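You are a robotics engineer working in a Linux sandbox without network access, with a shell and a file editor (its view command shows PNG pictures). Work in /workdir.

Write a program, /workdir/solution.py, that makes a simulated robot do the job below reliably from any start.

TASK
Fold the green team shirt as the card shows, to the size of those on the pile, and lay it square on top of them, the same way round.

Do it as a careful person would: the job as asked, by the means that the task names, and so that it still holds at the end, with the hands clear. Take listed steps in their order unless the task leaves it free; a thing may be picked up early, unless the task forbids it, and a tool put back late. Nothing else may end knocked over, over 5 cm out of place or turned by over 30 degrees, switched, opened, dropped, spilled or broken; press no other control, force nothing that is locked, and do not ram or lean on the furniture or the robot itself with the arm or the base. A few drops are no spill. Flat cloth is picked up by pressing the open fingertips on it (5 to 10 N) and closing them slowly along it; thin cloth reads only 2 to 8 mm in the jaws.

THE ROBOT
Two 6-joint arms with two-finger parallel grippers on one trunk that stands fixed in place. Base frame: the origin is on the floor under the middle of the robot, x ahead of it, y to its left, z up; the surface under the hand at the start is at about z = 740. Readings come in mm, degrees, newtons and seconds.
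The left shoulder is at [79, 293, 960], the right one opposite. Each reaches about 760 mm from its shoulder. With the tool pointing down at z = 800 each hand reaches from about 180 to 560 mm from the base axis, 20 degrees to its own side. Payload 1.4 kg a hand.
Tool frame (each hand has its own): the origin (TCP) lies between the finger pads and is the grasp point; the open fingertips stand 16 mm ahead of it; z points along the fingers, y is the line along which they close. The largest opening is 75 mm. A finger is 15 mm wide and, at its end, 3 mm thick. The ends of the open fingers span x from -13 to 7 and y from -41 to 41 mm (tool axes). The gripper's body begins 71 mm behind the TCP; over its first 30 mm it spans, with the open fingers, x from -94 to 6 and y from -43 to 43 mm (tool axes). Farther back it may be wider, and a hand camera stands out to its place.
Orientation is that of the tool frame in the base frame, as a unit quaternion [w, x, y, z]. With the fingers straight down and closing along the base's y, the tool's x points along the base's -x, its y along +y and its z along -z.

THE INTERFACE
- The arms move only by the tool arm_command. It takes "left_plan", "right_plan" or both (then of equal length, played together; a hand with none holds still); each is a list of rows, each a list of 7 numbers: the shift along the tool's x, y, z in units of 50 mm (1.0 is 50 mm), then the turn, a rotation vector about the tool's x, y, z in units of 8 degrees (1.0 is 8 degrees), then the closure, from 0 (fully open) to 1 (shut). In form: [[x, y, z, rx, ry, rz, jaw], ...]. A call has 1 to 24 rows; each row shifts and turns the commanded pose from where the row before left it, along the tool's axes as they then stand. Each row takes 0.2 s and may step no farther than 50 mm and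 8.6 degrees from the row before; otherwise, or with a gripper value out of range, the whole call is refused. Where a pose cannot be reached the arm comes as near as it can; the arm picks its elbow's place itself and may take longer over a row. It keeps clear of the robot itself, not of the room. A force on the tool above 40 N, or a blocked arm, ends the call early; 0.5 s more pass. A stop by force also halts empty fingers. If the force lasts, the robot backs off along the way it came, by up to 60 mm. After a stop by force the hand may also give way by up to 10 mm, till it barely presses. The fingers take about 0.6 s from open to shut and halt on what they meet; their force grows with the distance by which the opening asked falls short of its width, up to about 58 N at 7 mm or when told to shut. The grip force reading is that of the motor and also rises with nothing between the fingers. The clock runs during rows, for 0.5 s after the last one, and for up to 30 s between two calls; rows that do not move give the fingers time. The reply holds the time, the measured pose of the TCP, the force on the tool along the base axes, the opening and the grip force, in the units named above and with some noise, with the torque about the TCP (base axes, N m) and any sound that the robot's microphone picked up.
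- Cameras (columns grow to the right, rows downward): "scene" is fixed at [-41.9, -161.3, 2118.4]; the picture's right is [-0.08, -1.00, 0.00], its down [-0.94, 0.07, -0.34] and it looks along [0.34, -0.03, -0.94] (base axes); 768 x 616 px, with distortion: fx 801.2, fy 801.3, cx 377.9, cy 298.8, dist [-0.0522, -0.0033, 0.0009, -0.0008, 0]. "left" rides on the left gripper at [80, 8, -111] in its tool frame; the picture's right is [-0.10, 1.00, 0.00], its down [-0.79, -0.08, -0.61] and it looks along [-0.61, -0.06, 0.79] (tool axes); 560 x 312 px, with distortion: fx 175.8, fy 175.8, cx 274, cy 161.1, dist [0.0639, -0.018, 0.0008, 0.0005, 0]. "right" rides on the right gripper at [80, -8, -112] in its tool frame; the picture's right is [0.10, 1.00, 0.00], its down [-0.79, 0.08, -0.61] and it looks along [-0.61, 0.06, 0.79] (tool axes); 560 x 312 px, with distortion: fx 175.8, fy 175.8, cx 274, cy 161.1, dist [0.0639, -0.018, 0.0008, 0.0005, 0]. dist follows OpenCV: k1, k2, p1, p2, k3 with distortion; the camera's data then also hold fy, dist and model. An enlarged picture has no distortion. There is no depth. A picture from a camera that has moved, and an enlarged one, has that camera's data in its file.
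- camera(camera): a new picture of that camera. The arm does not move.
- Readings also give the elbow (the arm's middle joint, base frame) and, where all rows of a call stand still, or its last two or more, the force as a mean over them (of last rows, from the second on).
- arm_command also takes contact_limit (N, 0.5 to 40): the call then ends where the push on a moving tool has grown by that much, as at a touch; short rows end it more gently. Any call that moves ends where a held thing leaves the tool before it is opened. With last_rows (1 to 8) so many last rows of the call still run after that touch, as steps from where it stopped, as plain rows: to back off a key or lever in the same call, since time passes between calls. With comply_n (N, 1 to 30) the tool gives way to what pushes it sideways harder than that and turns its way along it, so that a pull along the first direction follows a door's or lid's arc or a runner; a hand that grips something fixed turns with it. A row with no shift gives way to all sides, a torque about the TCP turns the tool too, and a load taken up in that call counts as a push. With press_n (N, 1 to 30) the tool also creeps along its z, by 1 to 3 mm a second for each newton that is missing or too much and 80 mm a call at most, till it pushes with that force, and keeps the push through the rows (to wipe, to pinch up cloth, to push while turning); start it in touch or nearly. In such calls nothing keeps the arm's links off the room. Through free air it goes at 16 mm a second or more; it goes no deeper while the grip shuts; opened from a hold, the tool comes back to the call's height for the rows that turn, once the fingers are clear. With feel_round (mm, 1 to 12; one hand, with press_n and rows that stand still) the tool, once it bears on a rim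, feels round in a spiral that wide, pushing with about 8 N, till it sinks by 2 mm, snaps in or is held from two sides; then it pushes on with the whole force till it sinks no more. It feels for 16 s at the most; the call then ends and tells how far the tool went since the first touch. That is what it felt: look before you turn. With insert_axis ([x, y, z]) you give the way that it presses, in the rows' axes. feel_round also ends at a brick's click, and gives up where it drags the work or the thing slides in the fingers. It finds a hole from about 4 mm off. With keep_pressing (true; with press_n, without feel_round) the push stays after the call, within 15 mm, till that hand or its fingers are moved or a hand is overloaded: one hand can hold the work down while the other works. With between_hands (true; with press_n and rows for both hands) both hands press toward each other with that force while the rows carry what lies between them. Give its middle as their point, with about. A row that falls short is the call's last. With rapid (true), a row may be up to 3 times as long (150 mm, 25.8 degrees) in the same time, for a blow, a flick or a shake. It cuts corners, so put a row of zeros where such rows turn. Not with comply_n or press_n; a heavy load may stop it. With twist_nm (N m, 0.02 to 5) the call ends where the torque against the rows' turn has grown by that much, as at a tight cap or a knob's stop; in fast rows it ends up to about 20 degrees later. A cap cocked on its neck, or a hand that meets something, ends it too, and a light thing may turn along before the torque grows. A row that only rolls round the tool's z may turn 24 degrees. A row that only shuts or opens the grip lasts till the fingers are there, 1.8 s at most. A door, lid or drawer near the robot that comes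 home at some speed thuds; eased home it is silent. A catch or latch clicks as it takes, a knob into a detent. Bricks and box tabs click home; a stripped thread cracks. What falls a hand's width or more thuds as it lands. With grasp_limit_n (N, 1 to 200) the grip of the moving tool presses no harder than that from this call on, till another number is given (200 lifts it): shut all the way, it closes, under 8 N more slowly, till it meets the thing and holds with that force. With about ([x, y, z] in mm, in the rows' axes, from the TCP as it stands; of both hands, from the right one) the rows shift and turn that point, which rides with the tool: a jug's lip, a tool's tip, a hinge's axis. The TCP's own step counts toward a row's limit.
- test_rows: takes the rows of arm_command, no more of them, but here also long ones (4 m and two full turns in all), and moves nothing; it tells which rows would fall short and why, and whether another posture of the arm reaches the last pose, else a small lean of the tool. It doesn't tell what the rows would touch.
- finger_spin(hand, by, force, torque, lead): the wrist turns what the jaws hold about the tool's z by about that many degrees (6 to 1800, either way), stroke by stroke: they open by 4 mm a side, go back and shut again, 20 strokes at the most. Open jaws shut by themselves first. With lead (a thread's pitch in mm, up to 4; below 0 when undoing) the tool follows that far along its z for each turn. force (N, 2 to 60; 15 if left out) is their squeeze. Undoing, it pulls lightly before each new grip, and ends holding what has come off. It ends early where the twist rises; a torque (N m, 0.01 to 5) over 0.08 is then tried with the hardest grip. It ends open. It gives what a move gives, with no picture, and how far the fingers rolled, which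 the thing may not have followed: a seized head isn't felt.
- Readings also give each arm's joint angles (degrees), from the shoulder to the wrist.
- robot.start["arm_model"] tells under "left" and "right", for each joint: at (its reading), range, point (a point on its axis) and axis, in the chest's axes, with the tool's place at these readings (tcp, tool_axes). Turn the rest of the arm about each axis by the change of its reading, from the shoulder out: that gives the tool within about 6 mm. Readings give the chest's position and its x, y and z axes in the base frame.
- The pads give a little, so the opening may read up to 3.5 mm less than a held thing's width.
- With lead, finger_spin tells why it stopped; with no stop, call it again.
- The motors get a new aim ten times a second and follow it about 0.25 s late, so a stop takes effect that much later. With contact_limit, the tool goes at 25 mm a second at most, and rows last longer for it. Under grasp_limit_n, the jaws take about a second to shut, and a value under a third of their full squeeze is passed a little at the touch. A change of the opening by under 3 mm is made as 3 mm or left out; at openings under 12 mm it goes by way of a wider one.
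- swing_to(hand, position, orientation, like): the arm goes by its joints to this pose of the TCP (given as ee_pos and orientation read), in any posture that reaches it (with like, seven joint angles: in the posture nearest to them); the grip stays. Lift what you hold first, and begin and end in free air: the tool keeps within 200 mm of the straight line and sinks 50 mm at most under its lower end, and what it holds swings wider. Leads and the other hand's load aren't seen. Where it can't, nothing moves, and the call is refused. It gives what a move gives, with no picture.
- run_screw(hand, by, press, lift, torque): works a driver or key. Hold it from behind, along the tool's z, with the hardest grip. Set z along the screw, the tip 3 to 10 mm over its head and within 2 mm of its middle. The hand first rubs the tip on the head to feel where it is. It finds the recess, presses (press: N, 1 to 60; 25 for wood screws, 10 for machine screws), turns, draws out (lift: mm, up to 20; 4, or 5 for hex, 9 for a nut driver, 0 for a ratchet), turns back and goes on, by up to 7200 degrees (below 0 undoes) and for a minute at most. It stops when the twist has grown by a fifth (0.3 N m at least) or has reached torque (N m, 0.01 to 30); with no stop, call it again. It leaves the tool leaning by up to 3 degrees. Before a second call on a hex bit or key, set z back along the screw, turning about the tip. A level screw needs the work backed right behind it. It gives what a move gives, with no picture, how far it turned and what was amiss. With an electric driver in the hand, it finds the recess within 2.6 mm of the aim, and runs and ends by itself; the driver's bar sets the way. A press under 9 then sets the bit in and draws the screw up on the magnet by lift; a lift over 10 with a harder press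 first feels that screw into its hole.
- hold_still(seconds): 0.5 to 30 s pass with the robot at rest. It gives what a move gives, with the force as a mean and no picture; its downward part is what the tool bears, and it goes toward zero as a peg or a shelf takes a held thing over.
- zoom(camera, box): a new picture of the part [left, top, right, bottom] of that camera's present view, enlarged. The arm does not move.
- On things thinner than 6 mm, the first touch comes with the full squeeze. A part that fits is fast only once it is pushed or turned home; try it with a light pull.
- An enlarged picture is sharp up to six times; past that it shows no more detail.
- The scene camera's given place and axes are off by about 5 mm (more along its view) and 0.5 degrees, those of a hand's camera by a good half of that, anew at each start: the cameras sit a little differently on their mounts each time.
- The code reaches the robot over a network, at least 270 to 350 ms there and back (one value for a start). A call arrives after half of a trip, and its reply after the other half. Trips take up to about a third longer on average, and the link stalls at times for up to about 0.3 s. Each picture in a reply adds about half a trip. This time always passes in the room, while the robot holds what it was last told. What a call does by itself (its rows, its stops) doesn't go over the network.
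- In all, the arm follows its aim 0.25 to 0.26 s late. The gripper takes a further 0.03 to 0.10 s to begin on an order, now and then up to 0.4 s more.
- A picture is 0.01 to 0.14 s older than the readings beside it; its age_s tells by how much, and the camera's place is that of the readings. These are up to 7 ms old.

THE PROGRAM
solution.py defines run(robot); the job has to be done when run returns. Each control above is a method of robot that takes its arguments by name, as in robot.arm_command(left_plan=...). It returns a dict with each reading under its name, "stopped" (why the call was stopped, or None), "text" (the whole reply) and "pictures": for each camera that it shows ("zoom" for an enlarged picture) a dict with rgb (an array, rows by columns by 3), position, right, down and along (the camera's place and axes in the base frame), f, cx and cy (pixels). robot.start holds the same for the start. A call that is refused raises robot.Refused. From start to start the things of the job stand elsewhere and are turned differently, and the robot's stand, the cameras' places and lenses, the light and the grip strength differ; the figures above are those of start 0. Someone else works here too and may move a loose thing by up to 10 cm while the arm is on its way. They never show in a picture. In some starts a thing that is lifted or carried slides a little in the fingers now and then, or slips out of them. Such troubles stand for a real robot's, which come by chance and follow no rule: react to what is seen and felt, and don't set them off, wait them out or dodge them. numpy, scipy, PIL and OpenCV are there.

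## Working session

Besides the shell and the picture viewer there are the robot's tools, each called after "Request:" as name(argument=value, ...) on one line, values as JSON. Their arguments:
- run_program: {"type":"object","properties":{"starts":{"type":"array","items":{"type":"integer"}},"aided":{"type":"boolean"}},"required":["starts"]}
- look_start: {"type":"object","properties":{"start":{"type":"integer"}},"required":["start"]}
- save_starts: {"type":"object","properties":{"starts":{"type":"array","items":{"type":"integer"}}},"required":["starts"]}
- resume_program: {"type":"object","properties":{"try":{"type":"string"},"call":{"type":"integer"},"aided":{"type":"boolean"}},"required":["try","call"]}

Start 0 reads:
time: 0.0
left_ee_pos: [349.7, 185.5, 952.2]
left_orientation: [0.002, 0.0, 1.0, 0.002]
left_ft_force: [-0.1, 0.7, -0.4]
left_moment: [0.0, 0.02, -0.01]
left_opening: 75.0
left_finger_force: 0.1
left_joint angles: [19.1, 17.8, 0.0, 90.3, 71.8, 90.2, 19.0]
left_elbow: [155.0, 267.1, 1211.0]
right_ee_pos: [317.5, -99.0, 952.5]
right_orientation: [-0.001, -0.002, 1.0, 0.006]
right_ft_force: [-0.7, -0.1, -0.1]
right_moment: [0.02, 0.0, -0.01]
right_opening: 75.0
right_finger_force: 0.0
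right_joint angles: [33.4, 19.8, 0.0, 87.5, 72.4, 89.3, 33.2]
right_elbow: [150.9, -240.1, 1208.0]
chest position: [0.0, -0.0, 960.1]
chest axes: [[1.0, 0.0004, 0.0], [-0.0004, 1.0, 0.0], [0.0, 0.0, 1.0]]
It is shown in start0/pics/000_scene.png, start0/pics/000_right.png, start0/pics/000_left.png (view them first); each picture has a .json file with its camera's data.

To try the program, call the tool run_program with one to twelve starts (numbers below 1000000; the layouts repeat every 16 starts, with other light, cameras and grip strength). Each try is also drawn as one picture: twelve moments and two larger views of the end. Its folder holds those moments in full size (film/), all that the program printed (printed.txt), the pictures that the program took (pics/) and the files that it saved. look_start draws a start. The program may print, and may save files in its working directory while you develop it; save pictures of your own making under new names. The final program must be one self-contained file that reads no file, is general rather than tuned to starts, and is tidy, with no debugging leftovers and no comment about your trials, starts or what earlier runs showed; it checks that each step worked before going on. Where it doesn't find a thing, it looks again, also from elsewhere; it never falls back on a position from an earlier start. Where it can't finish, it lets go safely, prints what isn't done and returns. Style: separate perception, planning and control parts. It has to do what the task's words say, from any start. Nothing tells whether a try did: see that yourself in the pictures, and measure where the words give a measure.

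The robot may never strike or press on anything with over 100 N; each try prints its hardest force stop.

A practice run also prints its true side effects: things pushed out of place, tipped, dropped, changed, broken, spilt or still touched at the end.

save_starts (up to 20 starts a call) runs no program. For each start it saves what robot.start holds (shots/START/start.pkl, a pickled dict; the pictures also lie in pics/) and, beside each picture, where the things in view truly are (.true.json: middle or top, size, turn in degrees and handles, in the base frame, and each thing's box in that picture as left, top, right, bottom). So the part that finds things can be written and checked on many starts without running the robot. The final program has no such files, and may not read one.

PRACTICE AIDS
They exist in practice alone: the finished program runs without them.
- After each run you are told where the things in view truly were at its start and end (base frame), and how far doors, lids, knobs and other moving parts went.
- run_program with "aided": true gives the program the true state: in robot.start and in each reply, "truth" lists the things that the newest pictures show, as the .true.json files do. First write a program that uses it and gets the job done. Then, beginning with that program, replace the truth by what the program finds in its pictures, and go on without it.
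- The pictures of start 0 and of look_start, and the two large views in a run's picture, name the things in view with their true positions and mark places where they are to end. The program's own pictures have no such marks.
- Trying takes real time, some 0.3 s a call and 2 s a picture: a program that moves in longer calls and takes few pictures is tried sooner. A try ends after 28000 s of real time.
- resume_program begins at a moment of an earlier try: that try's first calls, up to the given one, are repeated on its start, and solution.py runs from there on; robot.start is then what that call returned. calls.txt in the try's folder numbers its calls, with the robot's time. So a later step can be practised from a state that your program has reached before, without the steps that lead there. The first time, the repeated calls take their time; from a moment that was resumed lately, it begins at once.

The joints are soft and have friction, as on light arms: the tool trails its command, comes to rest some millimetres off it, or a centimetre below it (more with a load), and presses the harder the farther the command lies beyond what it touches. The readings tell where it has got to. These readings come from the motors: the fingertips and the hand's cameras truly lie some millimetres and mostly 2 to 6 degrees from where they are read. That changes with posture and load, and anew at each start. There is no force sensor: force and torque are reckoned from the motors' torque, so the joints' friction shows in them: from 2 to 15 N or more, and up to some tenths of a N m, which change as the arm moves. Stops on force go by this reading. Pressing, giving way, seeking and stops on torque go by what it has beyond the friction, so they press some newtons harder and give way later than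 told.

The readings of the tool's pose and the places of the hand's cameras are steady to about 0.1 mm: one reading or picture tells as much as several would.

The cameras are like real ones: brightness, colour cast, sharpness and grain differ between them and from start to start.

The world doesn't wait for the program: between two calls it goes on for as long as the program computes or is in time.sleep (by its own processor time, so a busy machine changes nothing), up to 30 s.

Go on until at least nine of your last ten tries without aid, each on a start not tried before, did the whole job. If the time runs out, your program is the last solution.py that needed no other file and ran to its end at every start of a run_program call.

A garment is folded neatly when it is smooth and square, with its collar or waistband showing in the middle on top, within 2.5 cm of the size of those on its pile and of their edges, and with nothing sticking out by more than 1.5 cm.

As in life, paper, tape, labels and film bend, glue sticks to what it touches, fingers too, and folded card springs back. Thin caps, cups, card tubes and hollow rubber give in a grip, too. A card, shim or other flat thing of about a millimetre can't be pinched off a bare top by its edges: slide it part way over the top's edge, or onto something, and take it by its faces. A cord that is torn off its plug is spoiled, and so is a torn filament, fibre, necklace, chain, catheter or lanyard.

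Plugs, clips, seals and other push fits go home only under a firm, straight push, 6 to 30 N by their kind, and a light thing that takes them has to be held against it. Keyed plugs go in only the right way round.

```bash
cd /workdir; ls -laR . | head -50; cat start0/pics/*.json; nproc; python3 -c "import cv2, scipy, numpy; print(cv2.__version__, scipy.__version__, numpy.__version__)"
```

```text
.:
total 16
drwxr-xr-x  4 agent agent 4096 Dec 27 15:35 .
drwxr-xr-x 22 root  root  4096 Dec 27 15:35 ..
drwxr-xr-x  2 agent agent 4096 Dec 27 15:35 pics
drwxr-xr-x  3 agent agent 4096 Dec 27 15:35 start0

./pics:
total 8
drwxr-xr-x 2 agent agent 4096 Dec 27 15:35 .
drwxr-xr-x 4 agent agent 4096 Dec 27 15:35 ..

./start0:
total 12
drwxr-xr-x 3 agent agent 4096 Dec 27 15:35 .
drwxr-xr-x 4 agent agent 4096 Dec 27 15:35 ..
drwxr-xr-x 2 agent agent 4096 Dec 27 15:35 pics

./start0/pics:
total 1148
drwxr-xr-x 2 agent agent   4096 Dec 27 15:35 .
drwxr-xr-x 3 agent agent   4096 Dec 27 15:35 ..
-rw-r--r-- 1 agent agent    272 Jan  1  1970 000_left.json
-rw-r--r-- 1 agent agent 228189 Jan  1  1970 000_left.png
-rw-r--r-- 1 agent agent    272 Jan  1  1970 000_right.json
-rw-r--r-- 1 agent agent 258023 Jan  1  1970 000_right.png
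-rw-r--r-- 1 agent agent    276 Jan  1  1970 000_scene.json
-rw-r--r-- 1 agent agent 664536 Jan  1  1970 000_scene.png
{"position": [269.3, 192.2, 1063.7], "right": [0.0995, 0.9951, 0.003], "down": [0.7832, -0.0802, 0.6167], "along": [0.6138, -0.059, -0.7872], "f": 175.8, "cx": 274.0, "cy": 161.1, "fy": 175.8, "dist": [0.0639, -0.018, 0.0008, 0.0005, 0], "model": "radial", "age_s": 0.036}{"position": [238.3, -108.6, 1063.8], "right": [-0.0999, 0.995, 0.0116], "down": [0.787, 0.0718, 0.6128], "along": [0.6088, 0.0703, -0.7903], "f": 175.8, "cx": 274.0, "cy": 161.1, "fy": 175.8, "dist": [0.0639, -0.018, 0.0008, 0.0005, 0], "model": "radial", "age_s": 0.024}{"position": [-41.9, -161.3, 2118.4], "right": [-0.0775, -0.997, 0.0], "down": [-0.9385, 0.073, -0.3375], "along": [0.3365, -0.0262, -0.9413], "f": 801.2, "cx": 377.9, "cy": 298.8, "fy": 801.3, "dist": [-0.0522, -0.0033, 0.0009, -0.0008, 0], "model": "radial", "age_s": 0.089}2
4.12.0 1.16.1 2.3.5
```

View /workdir/start0/pics/000_scene.png

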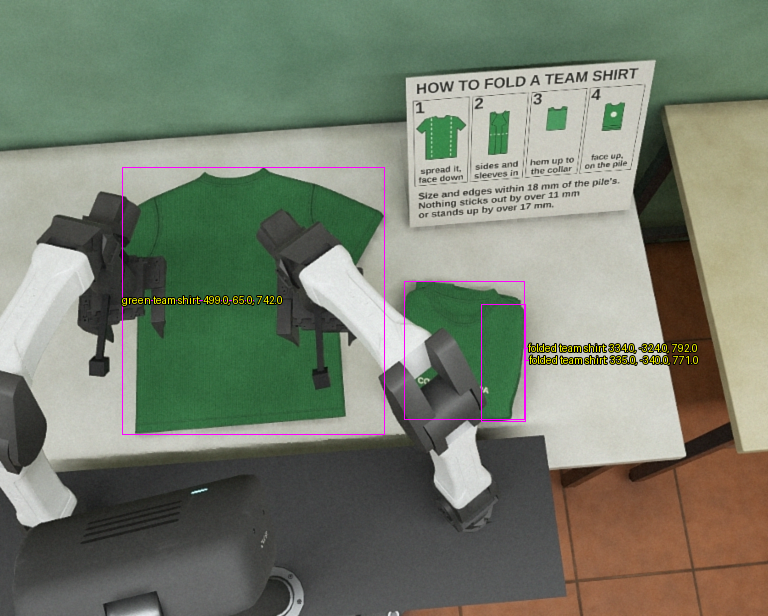

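View /workdir/start0/pics/000_right.png

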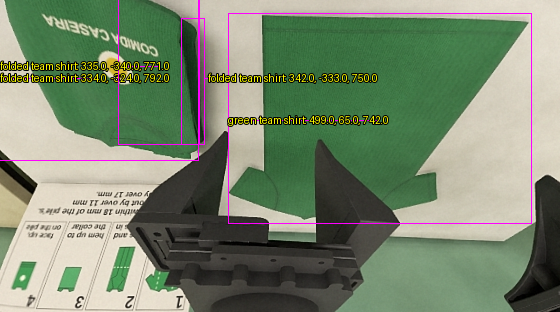

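View /workdir/start0/pics/000_left.png

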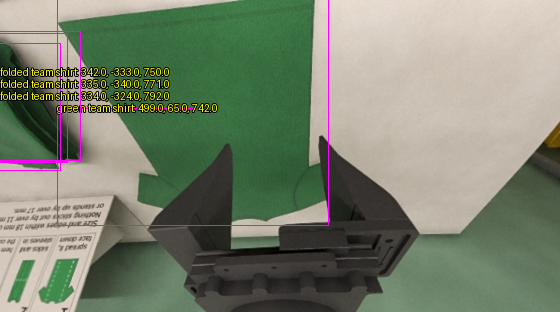

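Request:
save_starts(starts=[0,1,2,3,4,5,6,7,8,9,10,11,12,13,14,15])

```text
shots/0: start.pkl, pics/000_scene.true.json, pics/000_right.true.json, pics/000_left.true.json
shots/1: start.pkl, pics/000_scene.true.json, pics/000_right.true.json, pics/000_left.true.json
shots/2: start.pkl, pics/000_scene.true.json, pics/000_right.true.json, pics/000_left.true.json
shots/3: start.pkl, pics/000_scene.true.json, pics/000_right.true.json, pics/000_left.true.json
shots/4: start.pkl, pics/000_scene.true.json, pics/000_right.true.json, pics/000_left.true.json
shots/5: start.pkl, pics/000_scene.true.json, pics/000_right.true.json, pics/000_left.true.json
shots/6: start.pkl, pics/000_scene.true.json, pics/000_right.true.json, pics/000_left.true.json
shots/7: start.pkl, pics/000_scene.true.json, pics/000_right.true.json, pics/000_left.true.json
shots/8: start.pkl, pics/000_scene.true.json, pics/000_right.true.json, pics/000_left.true.json
shots/9: start.pkl, pics/000_scene.true.json, pics/000_right.true.json, pics/000_left.true.json
shots/10: start.pkl, pics/000_scene.true.json, pics/000_right.true.json, pics/000_left.true.json
shots/11: start.pkl, pics/000_scene.true.json, pics/000_right.true.json, pics/000_left.true.json
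shots/12: start.pkl, pics/000_scene.true.json, pics/000_right.true.json, pics/000_left.true.json
shots/13: start.pkl, pics/000_scene.true.json, pics/000_right.true.json, pics/000_left.true.json
shots/14: start.pkl, pics/000_scene.true.json, pics/000_right.true.json, pics/000_left.true.json
shots/15: start.pkl, pics/000_scene.true.json, pics/000_right.true.json, pics/000_left.true.json
```

```bash
cd /workdir; python3 -c "
from PIL import Image
im=Image.open('start0/pics/000_scene.png').crop((395,50,665,235)).resize((1350,925),Image.LANCZOS); im.save('/tmp/card.png')"; ls -R shots | head -30; free -g; which gcc g++ cc; pip list 2>/dev/null
```

```text
shots:
0
1
10
11
12
13
14
15
2
3
4
5
6
7
8
9

shots/0:
pics
start.pkl

shots/0/pics:
000_left.json
000_left.png
000_left.true.json
000_right.json
000_right.png
000_right.true.json
000_scene.json
               total        used        free      shared  buff/cache   available
Mem:               3           0           3           0           0           3
Swap:              0           0           0which: no gcc in (/usr/local/sbin:/usr/local/bin:/usr/sbin:/usr/bin:/sbin:/bin)
which: no g++ in (/usr/local/sbin:/usr/local/bin:/usr/sbin:/usr/bin:/sbin:/bin)
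which: no cc in (/usr/local/sbin:/usr/local/bin:/usr/sbin:/usr/bin:/sbin:/bin)
```

View /tmp/card.png

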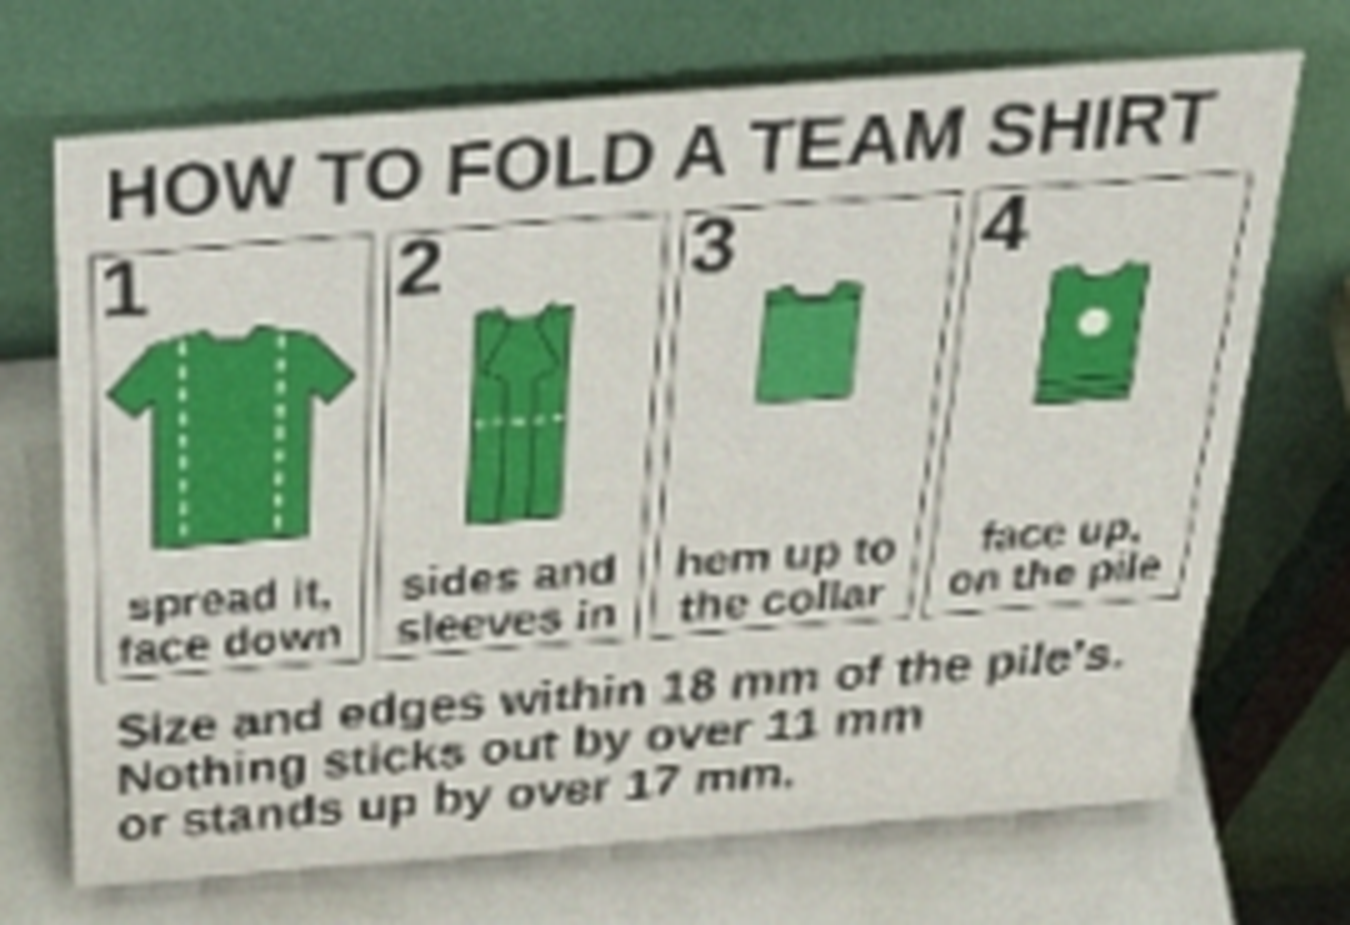

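```bash
cd /workdir; python3 -c "
from PIL import Image
for k in range(4):
    M=Image.new('RGB',(1536,1232))
    for i in range(4):
        M.paste(Image.open(f'shots/{k*4+i}/pics/000_scene.png'),((i%2)*768,(i//2)*616))
    M.save(f'/tmp/m{k}.png')
import pickle
s=pickle.load(open('shots/0/start.pkl','rb'))
for k,v in s.items():
    if k!='pictures': print(k,v)
print({k:(v if k!='rgb' else v.shape) for k,v in s['pictures']['scene'].items()})
"; for i in 0 1 2 3 4 5 6 7 8 9 10 11 12 13 14 15; do echo $i; cat shots/$i/pics/000_scene.true.json; echo; done
```

```text
stopped None
text time: 0.0
left_ee_pos: [349.7, 185.5, 952.2]
left_orientation: [0.002, 0.0, 1.0, 0.002]
left_ft_force: [-0.1, 0.7, -0.4]
left_moment: [0.0, 0.02, -0.01]
left_opening: 75.0
left_finger_force: 0.1
left_joint angles: [19.1, 17.8, 0.0, 90.3, 71.8, 90.2, 19.0]
left_elbow: [155.0, 267.1, 1211.0]
right_ee_pos: [317.5, -99.0, 952.5]
right_orientation: [-0.001, -0.002, 1.0, 0.006]
right_ft_force: [-0.7, -0.1, -0.1]
right_moment: [0.02, 0.0, -0.01]
right_opening: 75.0
right_finger_force: 0.0
right_joint angles: [33.4, 19.8, 0.0, 87.5, 72.4, 89.3, 33.2]
right_elbow: [150.9, -240.1, 1208.0]
chest position: [0.0, -0.0, 960.1]
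chest axes: [[1.0, 0.0004, 0.0], [-0.0004, 1.0, 0.0], [0.0, 0.0, 1.0]]
time 0.0
left_ee_pos [349.7, 185.5, 952.2]
left_orientation [0.002, 0.0, 1.0, 0.002]
left_ft_force [-0.1, 0.7, -0.4]
left_moment [0.0, 0.02, -0.01]
left_opening 75.0
left_finger_force 0.1
left_joint angles [19.1, 17.8, 0.0, 90.3, 71.8, 90.2, 19.0]
left_elbow [155.0, 267.1, 1211.0]
right_ee_pos [317.5, -99.0, 952.5]
right_orientation [-0.001, -0.002, 1.0, 0.006]
right_ft_force [-0.7, -0.1, -0.1]
right_moment [0.02, 0.0, -0.01]
right_opening 75.0
right_finger_force 0.0
right_joint angles [33.4, 19.8, 0.0, 87.5, 72.4, 89.3, 33.2]
right_elbow [150.9, -240.1, 1208.0]
chest position [0.0, -0.0, 960.1]
chest axes [[1.0, 0.0004, 0.0], [-0.0004, 1.0, 0.0], [0.0, 0.0, 1.0]]
arm_model {'left': {'at': [19.08, 17.75, 0.0, 90.28, 71.79, 90.25, 19.03], 'range': [[-148.0, 173.0], [-88.0, 118.0], [0.0, 0.0], [2.0, 175.0], [-88.0, 88.0], [2.0, 178.0], [-118.0, 118.0]], 'point': [[60.0, 300.0, -40.9], [78.9, 293.4, 0.0], [78.9, 293.4, 0.0], [155.0, 267.1, 251.4], [392.7, 184.9, 232.6], [430.2, 171.9, 158.8], [393.1, 185.0, 123.3]], 'axis': [[0.0, 0.0, -1.0], [0.3269, 0.9451, 0.0], [0.0, 0.0, 0.0], [0.3269, 0.9451, 0.0], [0.3269, 0.9451, 0.0], [0.9451, -0.3269, 0.0031], [-0.0043, -0.0031, 1.0]], 'slides': [False, False, False, False, False, False, False], 'tcp': [349.6, 185.4, -7.8], 'tool_axes': [[-1.0, 0.0009, -0.0043], [0.0009, 1.0, 0.0031], [0.0043, 0.0031, -1.0]]}, 'right': {'at': [33.38, 19.79, 0.0, 87.53, 72.4, 89.35, 33.17], 'range': [[-148.0, 173.0], [-88.0, 118.0], [0.0, 0.0], [2.0, 175.0], [-88.0, 88.0], [2.0, 178.0], [-118.0, 118.0]], 'point': [[60.0, -300.0, -40.9], [76.7, -289.0, 0.0], [76.7, -289.0, 0.0], [151.3, -239.8, 248.4], [361.5, -101.3, 232.8], [394.8, -79.4, 159.0], [361.8, -100.7, 123.5]], 'axis':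 [[0.0, 0.0, 1.0], [-0.5502, 0.835, 0.0], [0.0, 0.0, 0.0], [-0.5502, 0.835, 0.0], [-0.5502, 0.835, 0.0], [-0.835, -0.5502, -0.0049], [-0.0021, 0.0122, -0.9999]], 'slides': [False, False, False, False, False, False, False], 'tcp': [317.5, -99.2, -7.4], 'tool_axes': [[-1.0, -0.0037, 0.0021], [-0.0037, 0.9999, 0.0122], [-0.0021, 0.0122, -0.9999]]}}
{'position': array([ -41.9, -161.3, 2118.4]), 'right': array([-0.0775, -0.997 ,  0.    ]), 'down': array([-0.9385,  0.073 , -0.3375]), 'along': array([ 0.3365, -0.0262, -0.9413]), 'f': 801.2, 'cx': 377.9, 'cy': 298.8, 'fy': 801.3, 'dist': array([-0.0522, -0.0033,  0.0009, -0.0008,  0.    ]), 'model': 'radial', 'age_s': 0.089, 'rgb': (616, 768, 3)}
0
{"time_s": 0.0, "things": [{"name": "green team shirt", "centre": [499.0, 65.0, 742.0], "corners": [[238.0, 246.0, 743.0], [241.0, -119.0, 742.0], [628.0, -208.0, 743.0], [624.0, 341.0, 743.0]], "top_z": 747.0, "own_corners": [[241.0, -119.0, 742.0], [238.0, 246.0, 743.0], [624.0, 341.0, 743.0], [628.0, -208.0, 743.0]], "lies_open": 1.0, "neck": [723.0, 67.0, 742.0], "box": [122, 167, 384, 434]}, {"name": "folded team shirt", "centre": [334.0, -324.0, 792.0], "size": [215.0, 244.0, 21.0], "yaw": -103.0, "tilt": 0, "foot_top_z": [781.0, 802.0], "box": [404, 281, 524, 419]}, {"name": "folded team shirt", "centre": [335.0, -340.0, 771.0], "size": [215.0, 244.0, 21.0], "yaw": -101.0, "tilt": 0, "foot_top_z": [759.0, 783.0], "box": [481, 304, 525, 421]}, {"name": "folded team shirt", "centre": [342.0, -333.0, 750.0], "size": [215.0, 244.0, 21.0], "yaw": -104.0, "tilt": 0, "foot_top_z": [738.0, 762.0]}]}
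1
{"time_s": 0.0, "things": [{"name": "green team shirt", "centre": [518.0, 131.0, 742.0], "corners": [[262.0, 318.0, 743.0], [255.0, -47.0, 742.0], [640.0, -146.0, 743.0], [650.0, 403.0, 743.0]], "top_z": 747.0, "own_corners": [[255.0, -47.0, 742.0], [262.0, 318.0, 743.0], [650.0, 403.0, 743.0], [640.0, -146.0, 743.0]], "lies_open": 1.0, "neck": [742.0, 127.0, 742.0], "box": [217, 182, 415, 363]}, {"name": "folded team shirt", "centre": [454.0, -311.0, 792.0], "size": [215.0, 244.0, 21.0], "yaw": -87.0, "tilt": 0, "foot_top_z": [781.0, 802.0], "box": [316, 347, 450, 458]}, {"name": "folded team shirt", "centre": [461.0, -314.0, 771.0], "size": [215.0, 244.0, 21.0], "yaw": -86.0, "tilt": 0, "foot_top_z": [759.0, 783.0], "box": [318, 401, 451, 465]}, {"name": "folded team shirt", "centre": [465.0, -310.0, 750.0], "size": [215.0, 244.0, 21.0], "yaw": -88.0, "tilt": 0, "foot_top_z": [738.0, 762.0], "box": [338, 419, 450, 466]}]}
2
{"time_s": 0.0, "things": [{"name": "green team shirt", "centre": [453.0, -38.0, 742.0], "corners": [[177.0, -195.0, 742.0], [553.0, -323.0, 743.0], [606.0, 223.0, 743.0], [212.0, 169.0, 743.0]], "top_z": 747.0, "own_corners": [[177.0, -195.0, 742.0], [212.0, 169.0, 743.0], [606.0, 223.0, 743.0], [553.0, -323.0, 743.0]], "lies_open": 1.0, "neck": [676.0, -59.0, 742.0], "box": [130, 181, 416, 343]}, {"name": "folded team shirt", "centre": [411.0, -517.0, 792.0], "size": [215.0, 244.0, 21.0], "yaw": -69.0, "tilt": 0, "foot_top_z": [781.0, 802.0], "box": [294, 328, 504, 476]}, {"name": "folded team shirt", "centre": [417.0, -522.0, 771.0], "size": [215.0, 244.0, 21.0], "yaw": -68.0, "tilt": 0, "foot_top_z": [759.0, 783.0], "box": [298, 391, 505, 490]}, {"name": "folded team shirt", "centre": [420.0, -512.0, 750.0], "size": [215.0, 244.0, 21.0], "yaw":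 -70.0, "tilt": 0, "foot_top_z": [738.0, 762.0], "box": [298, 404, 502, 496]}]}
3
{"time_s": 0.0, "things": [{"name": "green team shirt", "centre": [498.0, 71.0, 742.0], "corners": [[228.0, 238.0, 743.0], [249.0, -127.0, 742.0], [641.0, -196.0, 743.0], [609.0, 352.0, 743.0]], "top_z": 747.0, "own_corners": [[249.0, -127.0, 742.0], [228.0, 238.0, 743.0], [609.0, 352.0, 743.0], [641.0, -196.0, 743.0]], "lies_open": 1.0, "neck": [722.0, 83.0, 742.0], "box": [94, 249, 429, 429]}, {"name": "folded team shirt", "centre": [461.0, -420.0, 792.0], "size": [215.0, 244.0, 21.0], "yaw": -102.0, "tilt": 0, "foot_top_z": [781.0, 802.0], "box": [325, 395, 551, 537]}]}
4
{"time_s": 0.0, "things": [{"name": "green team shirt", "centre": [478.0, 63.0, 742.0], "corners": [[186.0, 188.0, 743.0], [261.0, -169.0, 742.0], [659.0, -180.0, 743.0], [545.0, 358.0, 743.0]], "top_z": 747.0, "own_corners": [[261.0, -169.0, 742.0], [186.0, 188.0, 743.0], [545.0, 358.0, 743.0], [659.0, -180.0, 743.0]], "lies_open": 1.0, "neck": [697.0, 109.0, 742.0], "box": [129, 248, 485, 376]}, {"name": "folded team shirt", "centre": [355.0, -439.0, 792.0], "size": [215.0, 244.0, 21.0], "yaw": -119.0, "tilt": 0, "foot_top_z": [781.0, 802.0], "box": [173, 374, 449, 506]}, {"name": "folded team shirt", "centre": [354.0, -442.0, 771.0], "size": [215.0, 244.0, 21.0], "yaw": -118.0, "tilt": 0, "foot_top_z": [759.0, 783.0], "box": [172, 432, 446, 530]}, {"name": "folded team shirt", "centre": [362.0, -440.0, 750.0], "size": [215.0, 244.0, 21.0], "yaw": -121.0, "tilt": 0, "foot_top_z": [738.0, 762.0], "box": [181, 439, 454, 549]}]}
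5
{"time_s": 0.0, "things": [{"name": "green team shirt", "centre": [455.0, 145.0, 742.0], "corners": [[182.0, 307.0, 743.0], [210.0, -57.0, 742.0], [603.0, -119.0, 743.0], [560.0, 428.0, 743.0]], "top_z": 747.0, "own_corners": [[210.0, -57.0, 742.0], [182.0, 307.0, 743.0], [560.0, 428.0, 743.0], [603.0, -119.0, 743.0]], "lies_open": 1.0, "neck": [678.0, 162.0, 742.0], "box": [48, 140, 370, 371]}, {"name": "folded team shirt", "centre": [323.0, -308.0, 792.0], "size": [215.0, 244.0, 21.0], "yaw": -100.0, "tilt": 0, "foot_top_z": [781.0, 802.0], "box": [150, 375, 346, 542]}, {"name": "folded team shirt", "centre": [324.0, -322.0, 771.0], "size": [215.0, 244.0, 21.0], "yaw": -99.0, "tilt": 0, "foot_top_z": [759.0, 783.0], "box": [163, 464, 348, 555]}, {"name": "folded team shirt", "centre": [331.0, -318.0, 750.0], "size": [215.0, 244.0, 21.0], "yaw": -102.0, "tilt": 0, "foot_top_z": [738.0, 762.0], "box": [210, 408, 350, 553]}]}
6
{"time_s": 0.0, "things": [{"name": "green team shirt", "centre": [483.0, 32.0, 742.0], "corners": [[206.0, -124.0, 742.0], [582.0, -254.0, 742.0], [637.0, 293.0, 743.0], [243.0, 239.0, 743.0]], "top_z": 747.0, "own_corners": [[206.0, -124.0, 742.0], [243.0, 239.0, 743.0], [637.0, 293.0, 743.0], [582.0, -254.0, 742.0]], "lies_open": 1.0, "neck": [706.0, 10.0, 742.0], "box": [22, 200, 329, 373]}, {"name": "folded team shirt", "centre": [406.0, -473.0, 792.0], "size": [215.0, 244.0, 21.0], "yaw": -91.0, "tilt": 0, "foot_top_z": [781.0, 802.0], "box": [267, 325, 448, 450]}, {"name": "folded team shirt", "centre": [409.0, -480.0, 771.0], "size": [215.0, 244.0, 21.0], "yaw": -90.0, "tilt": 0, "foot_top_z": [759.0, 783.0], "box": [270, 382, 449, 463]}, {"name": "folded team shirt", "centre": [414.0, -476.0, 750.0], "size": [215.0, 244.0, 21.0], "yaw":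 -93.0, "tilt": 0, "foot_top_z": [738.0, 762.0], "box": [271, 392, 448, 468]}]}
7
{"time_s": 0.0, "things": [{"name": "green team shirt", "centre": [459.0, 165.0, 742.0], "corners": [[170.0, 34.0, 742.0], [533.0, -128.0, 743.0], [634.0, 412.0, 743.0], [237.0, 392.0, 743.0]], "top_z": 747.0, "own_corners": [[170.0, 34.0, 742.0], [237.0, 392.0, 743.0], [634.0, 412.0, 743.0], [533.0, -128.0, 743.0]], "lies_open": 1.0, "neck": [679.0, 124.0, 742.0], "box": [28, 131, 334, 361]}, {"name": "folded team shirt", "centre": [320.0, -271.0, 792.0], "size": [215.0, 244.0, 21.0], "yaw": -101.0, "tilt": 0, "foot_top_z": [781.0, 802.0], "box": [151, 334, 400, 520]}, {"name": "folded team shirt", "centre": [321.0, -286.0, 771.0], "size": [215.0, 244.0, 21.0], "yaw": -100.0, "tilt": 0, "foot_top_z": [759.0, 783.0], "box": [154, 421, 403, 538]}, {"name": "folded team shirt", "centre": [327.0, -281.0, 750.0], "size": [215.0, 244.0, 21.0], "yaw": -103.0, "tilt": 0, "foot_top_z": [738.0, 762.0], "box": [198, 455, 402, 540]}]}
8
{"time_s": 0.0, "things": [{"name": "green team shirt", "centre": [540.0, 71.0, 742.0], "corners": [[270.0, 238.0, 743.0], [291.0, -126.0, 742.0], [682.0, -196.0, 743.0], [651.0, 352.0, 743.0]], "top_z": 747.0, "own_corners": [[291.0, -126.0, 742.0], [270.0, 238.0, 743.0], [651.0, 352.0, 743.0], [682.0, -196.0, 743.0]], "lies_open": 1.0, "neck": [764.0, 83.0, 742.0], "box": [81, 259, 501, 625]}, {"name": "folded team shirt", "centre": [434.0, -356.0, 792.0], "size": [215.0, 244.0, 21.0], "yaw": -112.0, "tilt": 0, "foot_top_z": [781.0, 802.0], "box": [501, 289, 646, 369]}, {"name": "folded team shirt", "centre": [433.0, -365.0, 771.0], "size": [215.0, 244.0, 21.0], "yaw": -111.0, "tilt": 0, "foot_top_z": [759.0, 783.0], "box": [501, 313, 647, 376]}, {"name": "folded team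 shirt", "centre": [441.0, -359.0, 750.0], "size": [215.0, 244.0, 21.0], "yaw": -113.0, "tilt": 0, "foot_top_z": [738.0, 762.0], "box": [500, 313, 634, 379]}]}
9
{"time_s": 0.0, "things": [{"name": "green team shirt", "centre": [540.0, 155.0, 742.0], "corners": [[249.0, 27.0, 742.0], [610.0, -139.0, 743.0], [718.0, 399.0, 743.0], [321.0, 385.0, 743.0]], "top_z": 747.0, "own_corners": [[249.0, 27.0, 742.0], [321.0, 385.0, 743.0], [718.0, 399.0, 743.0], [610.0, -139.0, 743.0]], "lies_open": 1.0, "neck": [759.0, 111.0, 742.0], "box": [68, 222, 381, 428]}, {"name": "folded team shirt", "centre": [418.0, -345.0, 792.0], "size": [215.0, 244.0, 21.0], "yaw": -89.0, "tilt": 0, "foot_top_z": [781.0, 802.0], "box": [252, 420, 491, 613]}, {"name": "folded team shirt", "centre": [424.0, -350.0, 771.0], "size": [215.0, 244.0, 21.0], "yaw": -88.0, "tilt": 0, "foot_top_z": [759.0, 783.0], "box": [256, 513, 492, 625]}, {"name": "folded team shirt", "centre": [426.0, -346.0, 750.0], "size": [215.0, 244.0, 21.0], "yaw": -91.0, "tilt": 0, "foot_top_z": [738.0, 762.0], "box": [286, 527, 490, 625]}]}
10
{"time_s": 0.0, "things": [{"name": "green team shirt", "centre": [519.0, 63.0, 742.0], "corners": [[221.0, 173.0, 743.0], [314.0, -179.0, 742.0], [712.0, -170.0, 743.0], [571.0, 361.0, 743.0]], "top_z": 747.0, "own_corners": [[314.0, -179.0, 742.0], [221.0, 173.0, 743.0], [571.0, 361.0, 743.0], [712.0, -170.0, 743.0]], "lies_open": 1.0, "neck": [735.0, 121.0, 742.0], "box": [184, 182, 479, 342]}, {"name": "folded team shirt", "centre": [361.0, -353.0, 792.0], "size": [215.0, 244.0, 21.0], "yaw": -88.0, "tilt": 0, "foot_top_z": [781.0, 802.0], "box": [260, 325, 431, 432]}, {"name": "folded team shirt", "centre": [368.0, -358.0, 771.0], "size": [215.0, 244.0, 21.0], "yaw": -87.0, "tilt": 0, "foot_top_z":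 [759.0, 783.0], "box": [261, 371, 432, 446]}, {"name": "folded team shirt", "centre": [370.0, -354.0, 750.0], "size": [215.0, 244.0, 21.0], "yaw": -90.0, "tilt": 0, "foot_top_z": [738.0, 762.0], "box": [277, 408, 432, 450]}]}
11
{"time_s": 0.0, "things": [{"name": "green team shirt", "centre": [460.0, -67.0, 742.0], "corners": [[201.0, 117.0, 743.0], [199.0, -248.0, 742.0], [585.0, -342.0, 743.0], [588.0, 207.0, 743.0]], "top_z": 747.0, "own_corners": [[199.0, -248.0, 742.0], [201.0, 117.0, 743.0], [588.0, 207.0, 743.0], [585.0, -342.0, 743.0]], "lies_open": 1.0, "neck": [684.0, -68.0, 742.0], "box": [132, 199, 407, 377]}, {"name": "folded team shirt", "centre": [393.0, -559.0, 792.0], "size": [215.0, 244.0, 21.0], "yaw": -62.0, "tilt": 0, "foot_top_z": [781.0, 802.0], "box": [318, 351, 486, 482]}, {"name": "folded team shirt", "centre": [399.0, -564.0, 771.0], "size": [215.0, 244.0, 21.0], "yaw": -61.0, "tilt": 0, "foot_top_z": [759.0, 783.0], "box": [323, 396, 487, 493]}, {"name": "folded team shirt", "centre": [401.0, -556.0, 750.0], "size": [215.0, 244.0, 21.0], "yaw": -64.0, "tilt": 0, "foot_top_z": [738.0, 762.0], "box": [319, 410, 485, 499]}]}
12
{"time_s": 0.0, "things": [{"name": "green team shirt", "centre": [532.0, 19.0, 742.0], "corners": [[270.0, 197.0, 743.0], [275.0, -167.0, 742.0], [663.0, -253.0, 743.0], [655.0, 296.0, 743.0]], "top_z": 747.0, "own_corners": [[275.0, -167.0, 742.0], [270.0, 197.0, 743.0], [655.0, 296.0, 743.0], [663.0, -253.0, 743.0]], "lies_open": 1.0, "neck": [756.0, 23.0, 742.0], "box": [185, 195, 399, 328]}, {"name": "folded team shirt", "centre": [331.0, -337.0, 792.0], "size": [215.0, 244.0, 21.0], "yaw": -92.0, "tilt": 0, "foot_top_z": [781.0, 802.0], "box": [232, 301, 369, 387]}, {"name": "folded team shirt", "centre": [333.0, -344.0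, 771.0], "size": [215.0, 244.0, 21.0], "yaw": -91.0, "tilt": 0, "foot_top_z": [759.0, 783.0], "box": [234, 346, 370, 397]}, {"name": "folded team shirt", "centre": [338.0, -340.0, 750.0], "size": [215.0, 244.0, 21.0], "yaw": -93.0, "tilt": 0, "foot_top_z": [738.0, 762.0], "box": [243, 360, 370, 401]}]}
13
{"time_s": 0.0, "things": [{"name": "green team shirt", "centre": [489.0, 52.0, 742.0], "corners": [[212.0, 207.0, 743.0], [249.0, -156.0, 742.0], [643.0, -208.0, 743.0], [587.0, 338.0, 743.0]], "top_z": 747.0, "own_corners": [[249.0, -156.0, 742.0], [212.0, 207.0, 743.0], [587.0, 338.0, 743.0], [643.0, -208.0, 743.0]], "lies_open": 1.0, "neck": [712.0, 75.0, 742.0], "box": [139, 129, 447, 334]}, {"name": "folded team shirt", "centre": [319.0, -358.0, 792.0], "size": [215.0, 244.0, 21.0], "yaw": -103.0, "tilt": 0, "foot_top_z": [781.0, 802.0], "box": [284, 306, 455, 435]}, {"name": "folded team shirt", "centre": [320.0, -373.0, 771.0], "size": [215.0, 244.0, 21.0], "yaw": -102.0, "tilt": 0, "foot_top_z": [759.0, 783.0], "box": [286, 362, 456, 447]}, {"name": "folded team shirt", "centre": [327.0, -366.0, 750.0], "size": [215.0, 244.0, 21.0], "yaw": -105.0, "tilt": 0, "foot_top_z": [738.0, 762.0], "box": [310, 398, 454, 447]}, {"name": "folding card", "centre": [630.0, -499.0, 873.0], "size": [420.0, 193.0, 265.0], "yaw": -89.0, "tilt": 0, "foot_top_z": [740.0, 1005.0], "box": [434, 148, 731, 452]}]}
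14
{"time_s": 0.0, "things": [{"name": "green team shirt", "centre": [530.0, 168.0, 742.0], "corners": [[245.0, 307.0, 743.0], [302.0, -53.0, 742.0], [698.0, -84.0, 743.0], [613.0, 458.0, 743.0]], "top_z": 747.0, "own_corners": [[302.0, -53.0, 742.0], [245.0, 307.0, 743.0], [613.0, 458.0, 743.0], [698.0, -84.0, 743.0]], "lies_open": 1.0, "neck": [751.0, 202.0, 742.0], "box": [-19, 90, 347, 358]}, {"name": "folded team shirt", "centre": [439.0, -268.0, 792.0], "size": [215.0, 244.0, 21.0], "yaw": -96.0, "tilt": 0, "foot_top_z": [781.0, 802.0], "box": [179, 281, 419, 474]}, {"name": "folded team shirt", "centre": [441.0, -278.0, 771.0], "size": [215.0, 244.0, 21.0], "yaw": -95.0, "tilt": 0, "foot_top_z": [759.0, 783.0], "box": [184, 378, 421, 487]}, {"name": "folded team shirt", "centre": [447.0, -275.0, 750.0], "size": [215.0, 244.0, 21.0], "yaw": -97.0, "tilt": 0, "foot_top_z": [738.0, 762.0], "box": [238, 390, 420, 489]}]}
15
{"time_s": 0.0, "things": [{"name": "green team shirt", "centre": [461.0, 25.0, 742.0], "corners": [[199.0, 205.0, 743.0], [203.0, -160.0, 742.0], [591.0, -248.0, 743.0], [585.0, 301.0, 743.0]], "top_z": 747.0, "own_corners": [[203.0, -160.0, 742.0], [199.0, 205.0, 743.0], [585.0, 301.0, 743.0], [591.0, -248.0, 743.0]], "lies_open": 1.0, "neck": [685.0, 27.0, 742.0], "box": [-25, 113, 311, 405]}, {"name": "folded team shirt", "centre": [361.0, -452.0, 792.0], "size": [215.0, 244.0, 21.0], "yaw": -79.0, "tilt": 0, "foot_top_z": [781.0, 802.0], "box": [168, 340, 412, 558]}, {"name": "folded team shirt", "centre": [367.0, -453.0, 771.0], "size": [215.0, 244.0, 21.0], "yaw": -78.0, "tilt": 0, "foot_top_z": [759.0, 783.0], "box": [175, 417, 415, 569]}, {"name": "folded team shirt", "centre": [372.0, -446.0, 750.0], "size": [215.0, 244.0, 21.0], "yaw": -81.0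, "tilt": 0, "foot_top_z": [738.0, 762.0], "box": [228, 429, 414, 570]}]}
```

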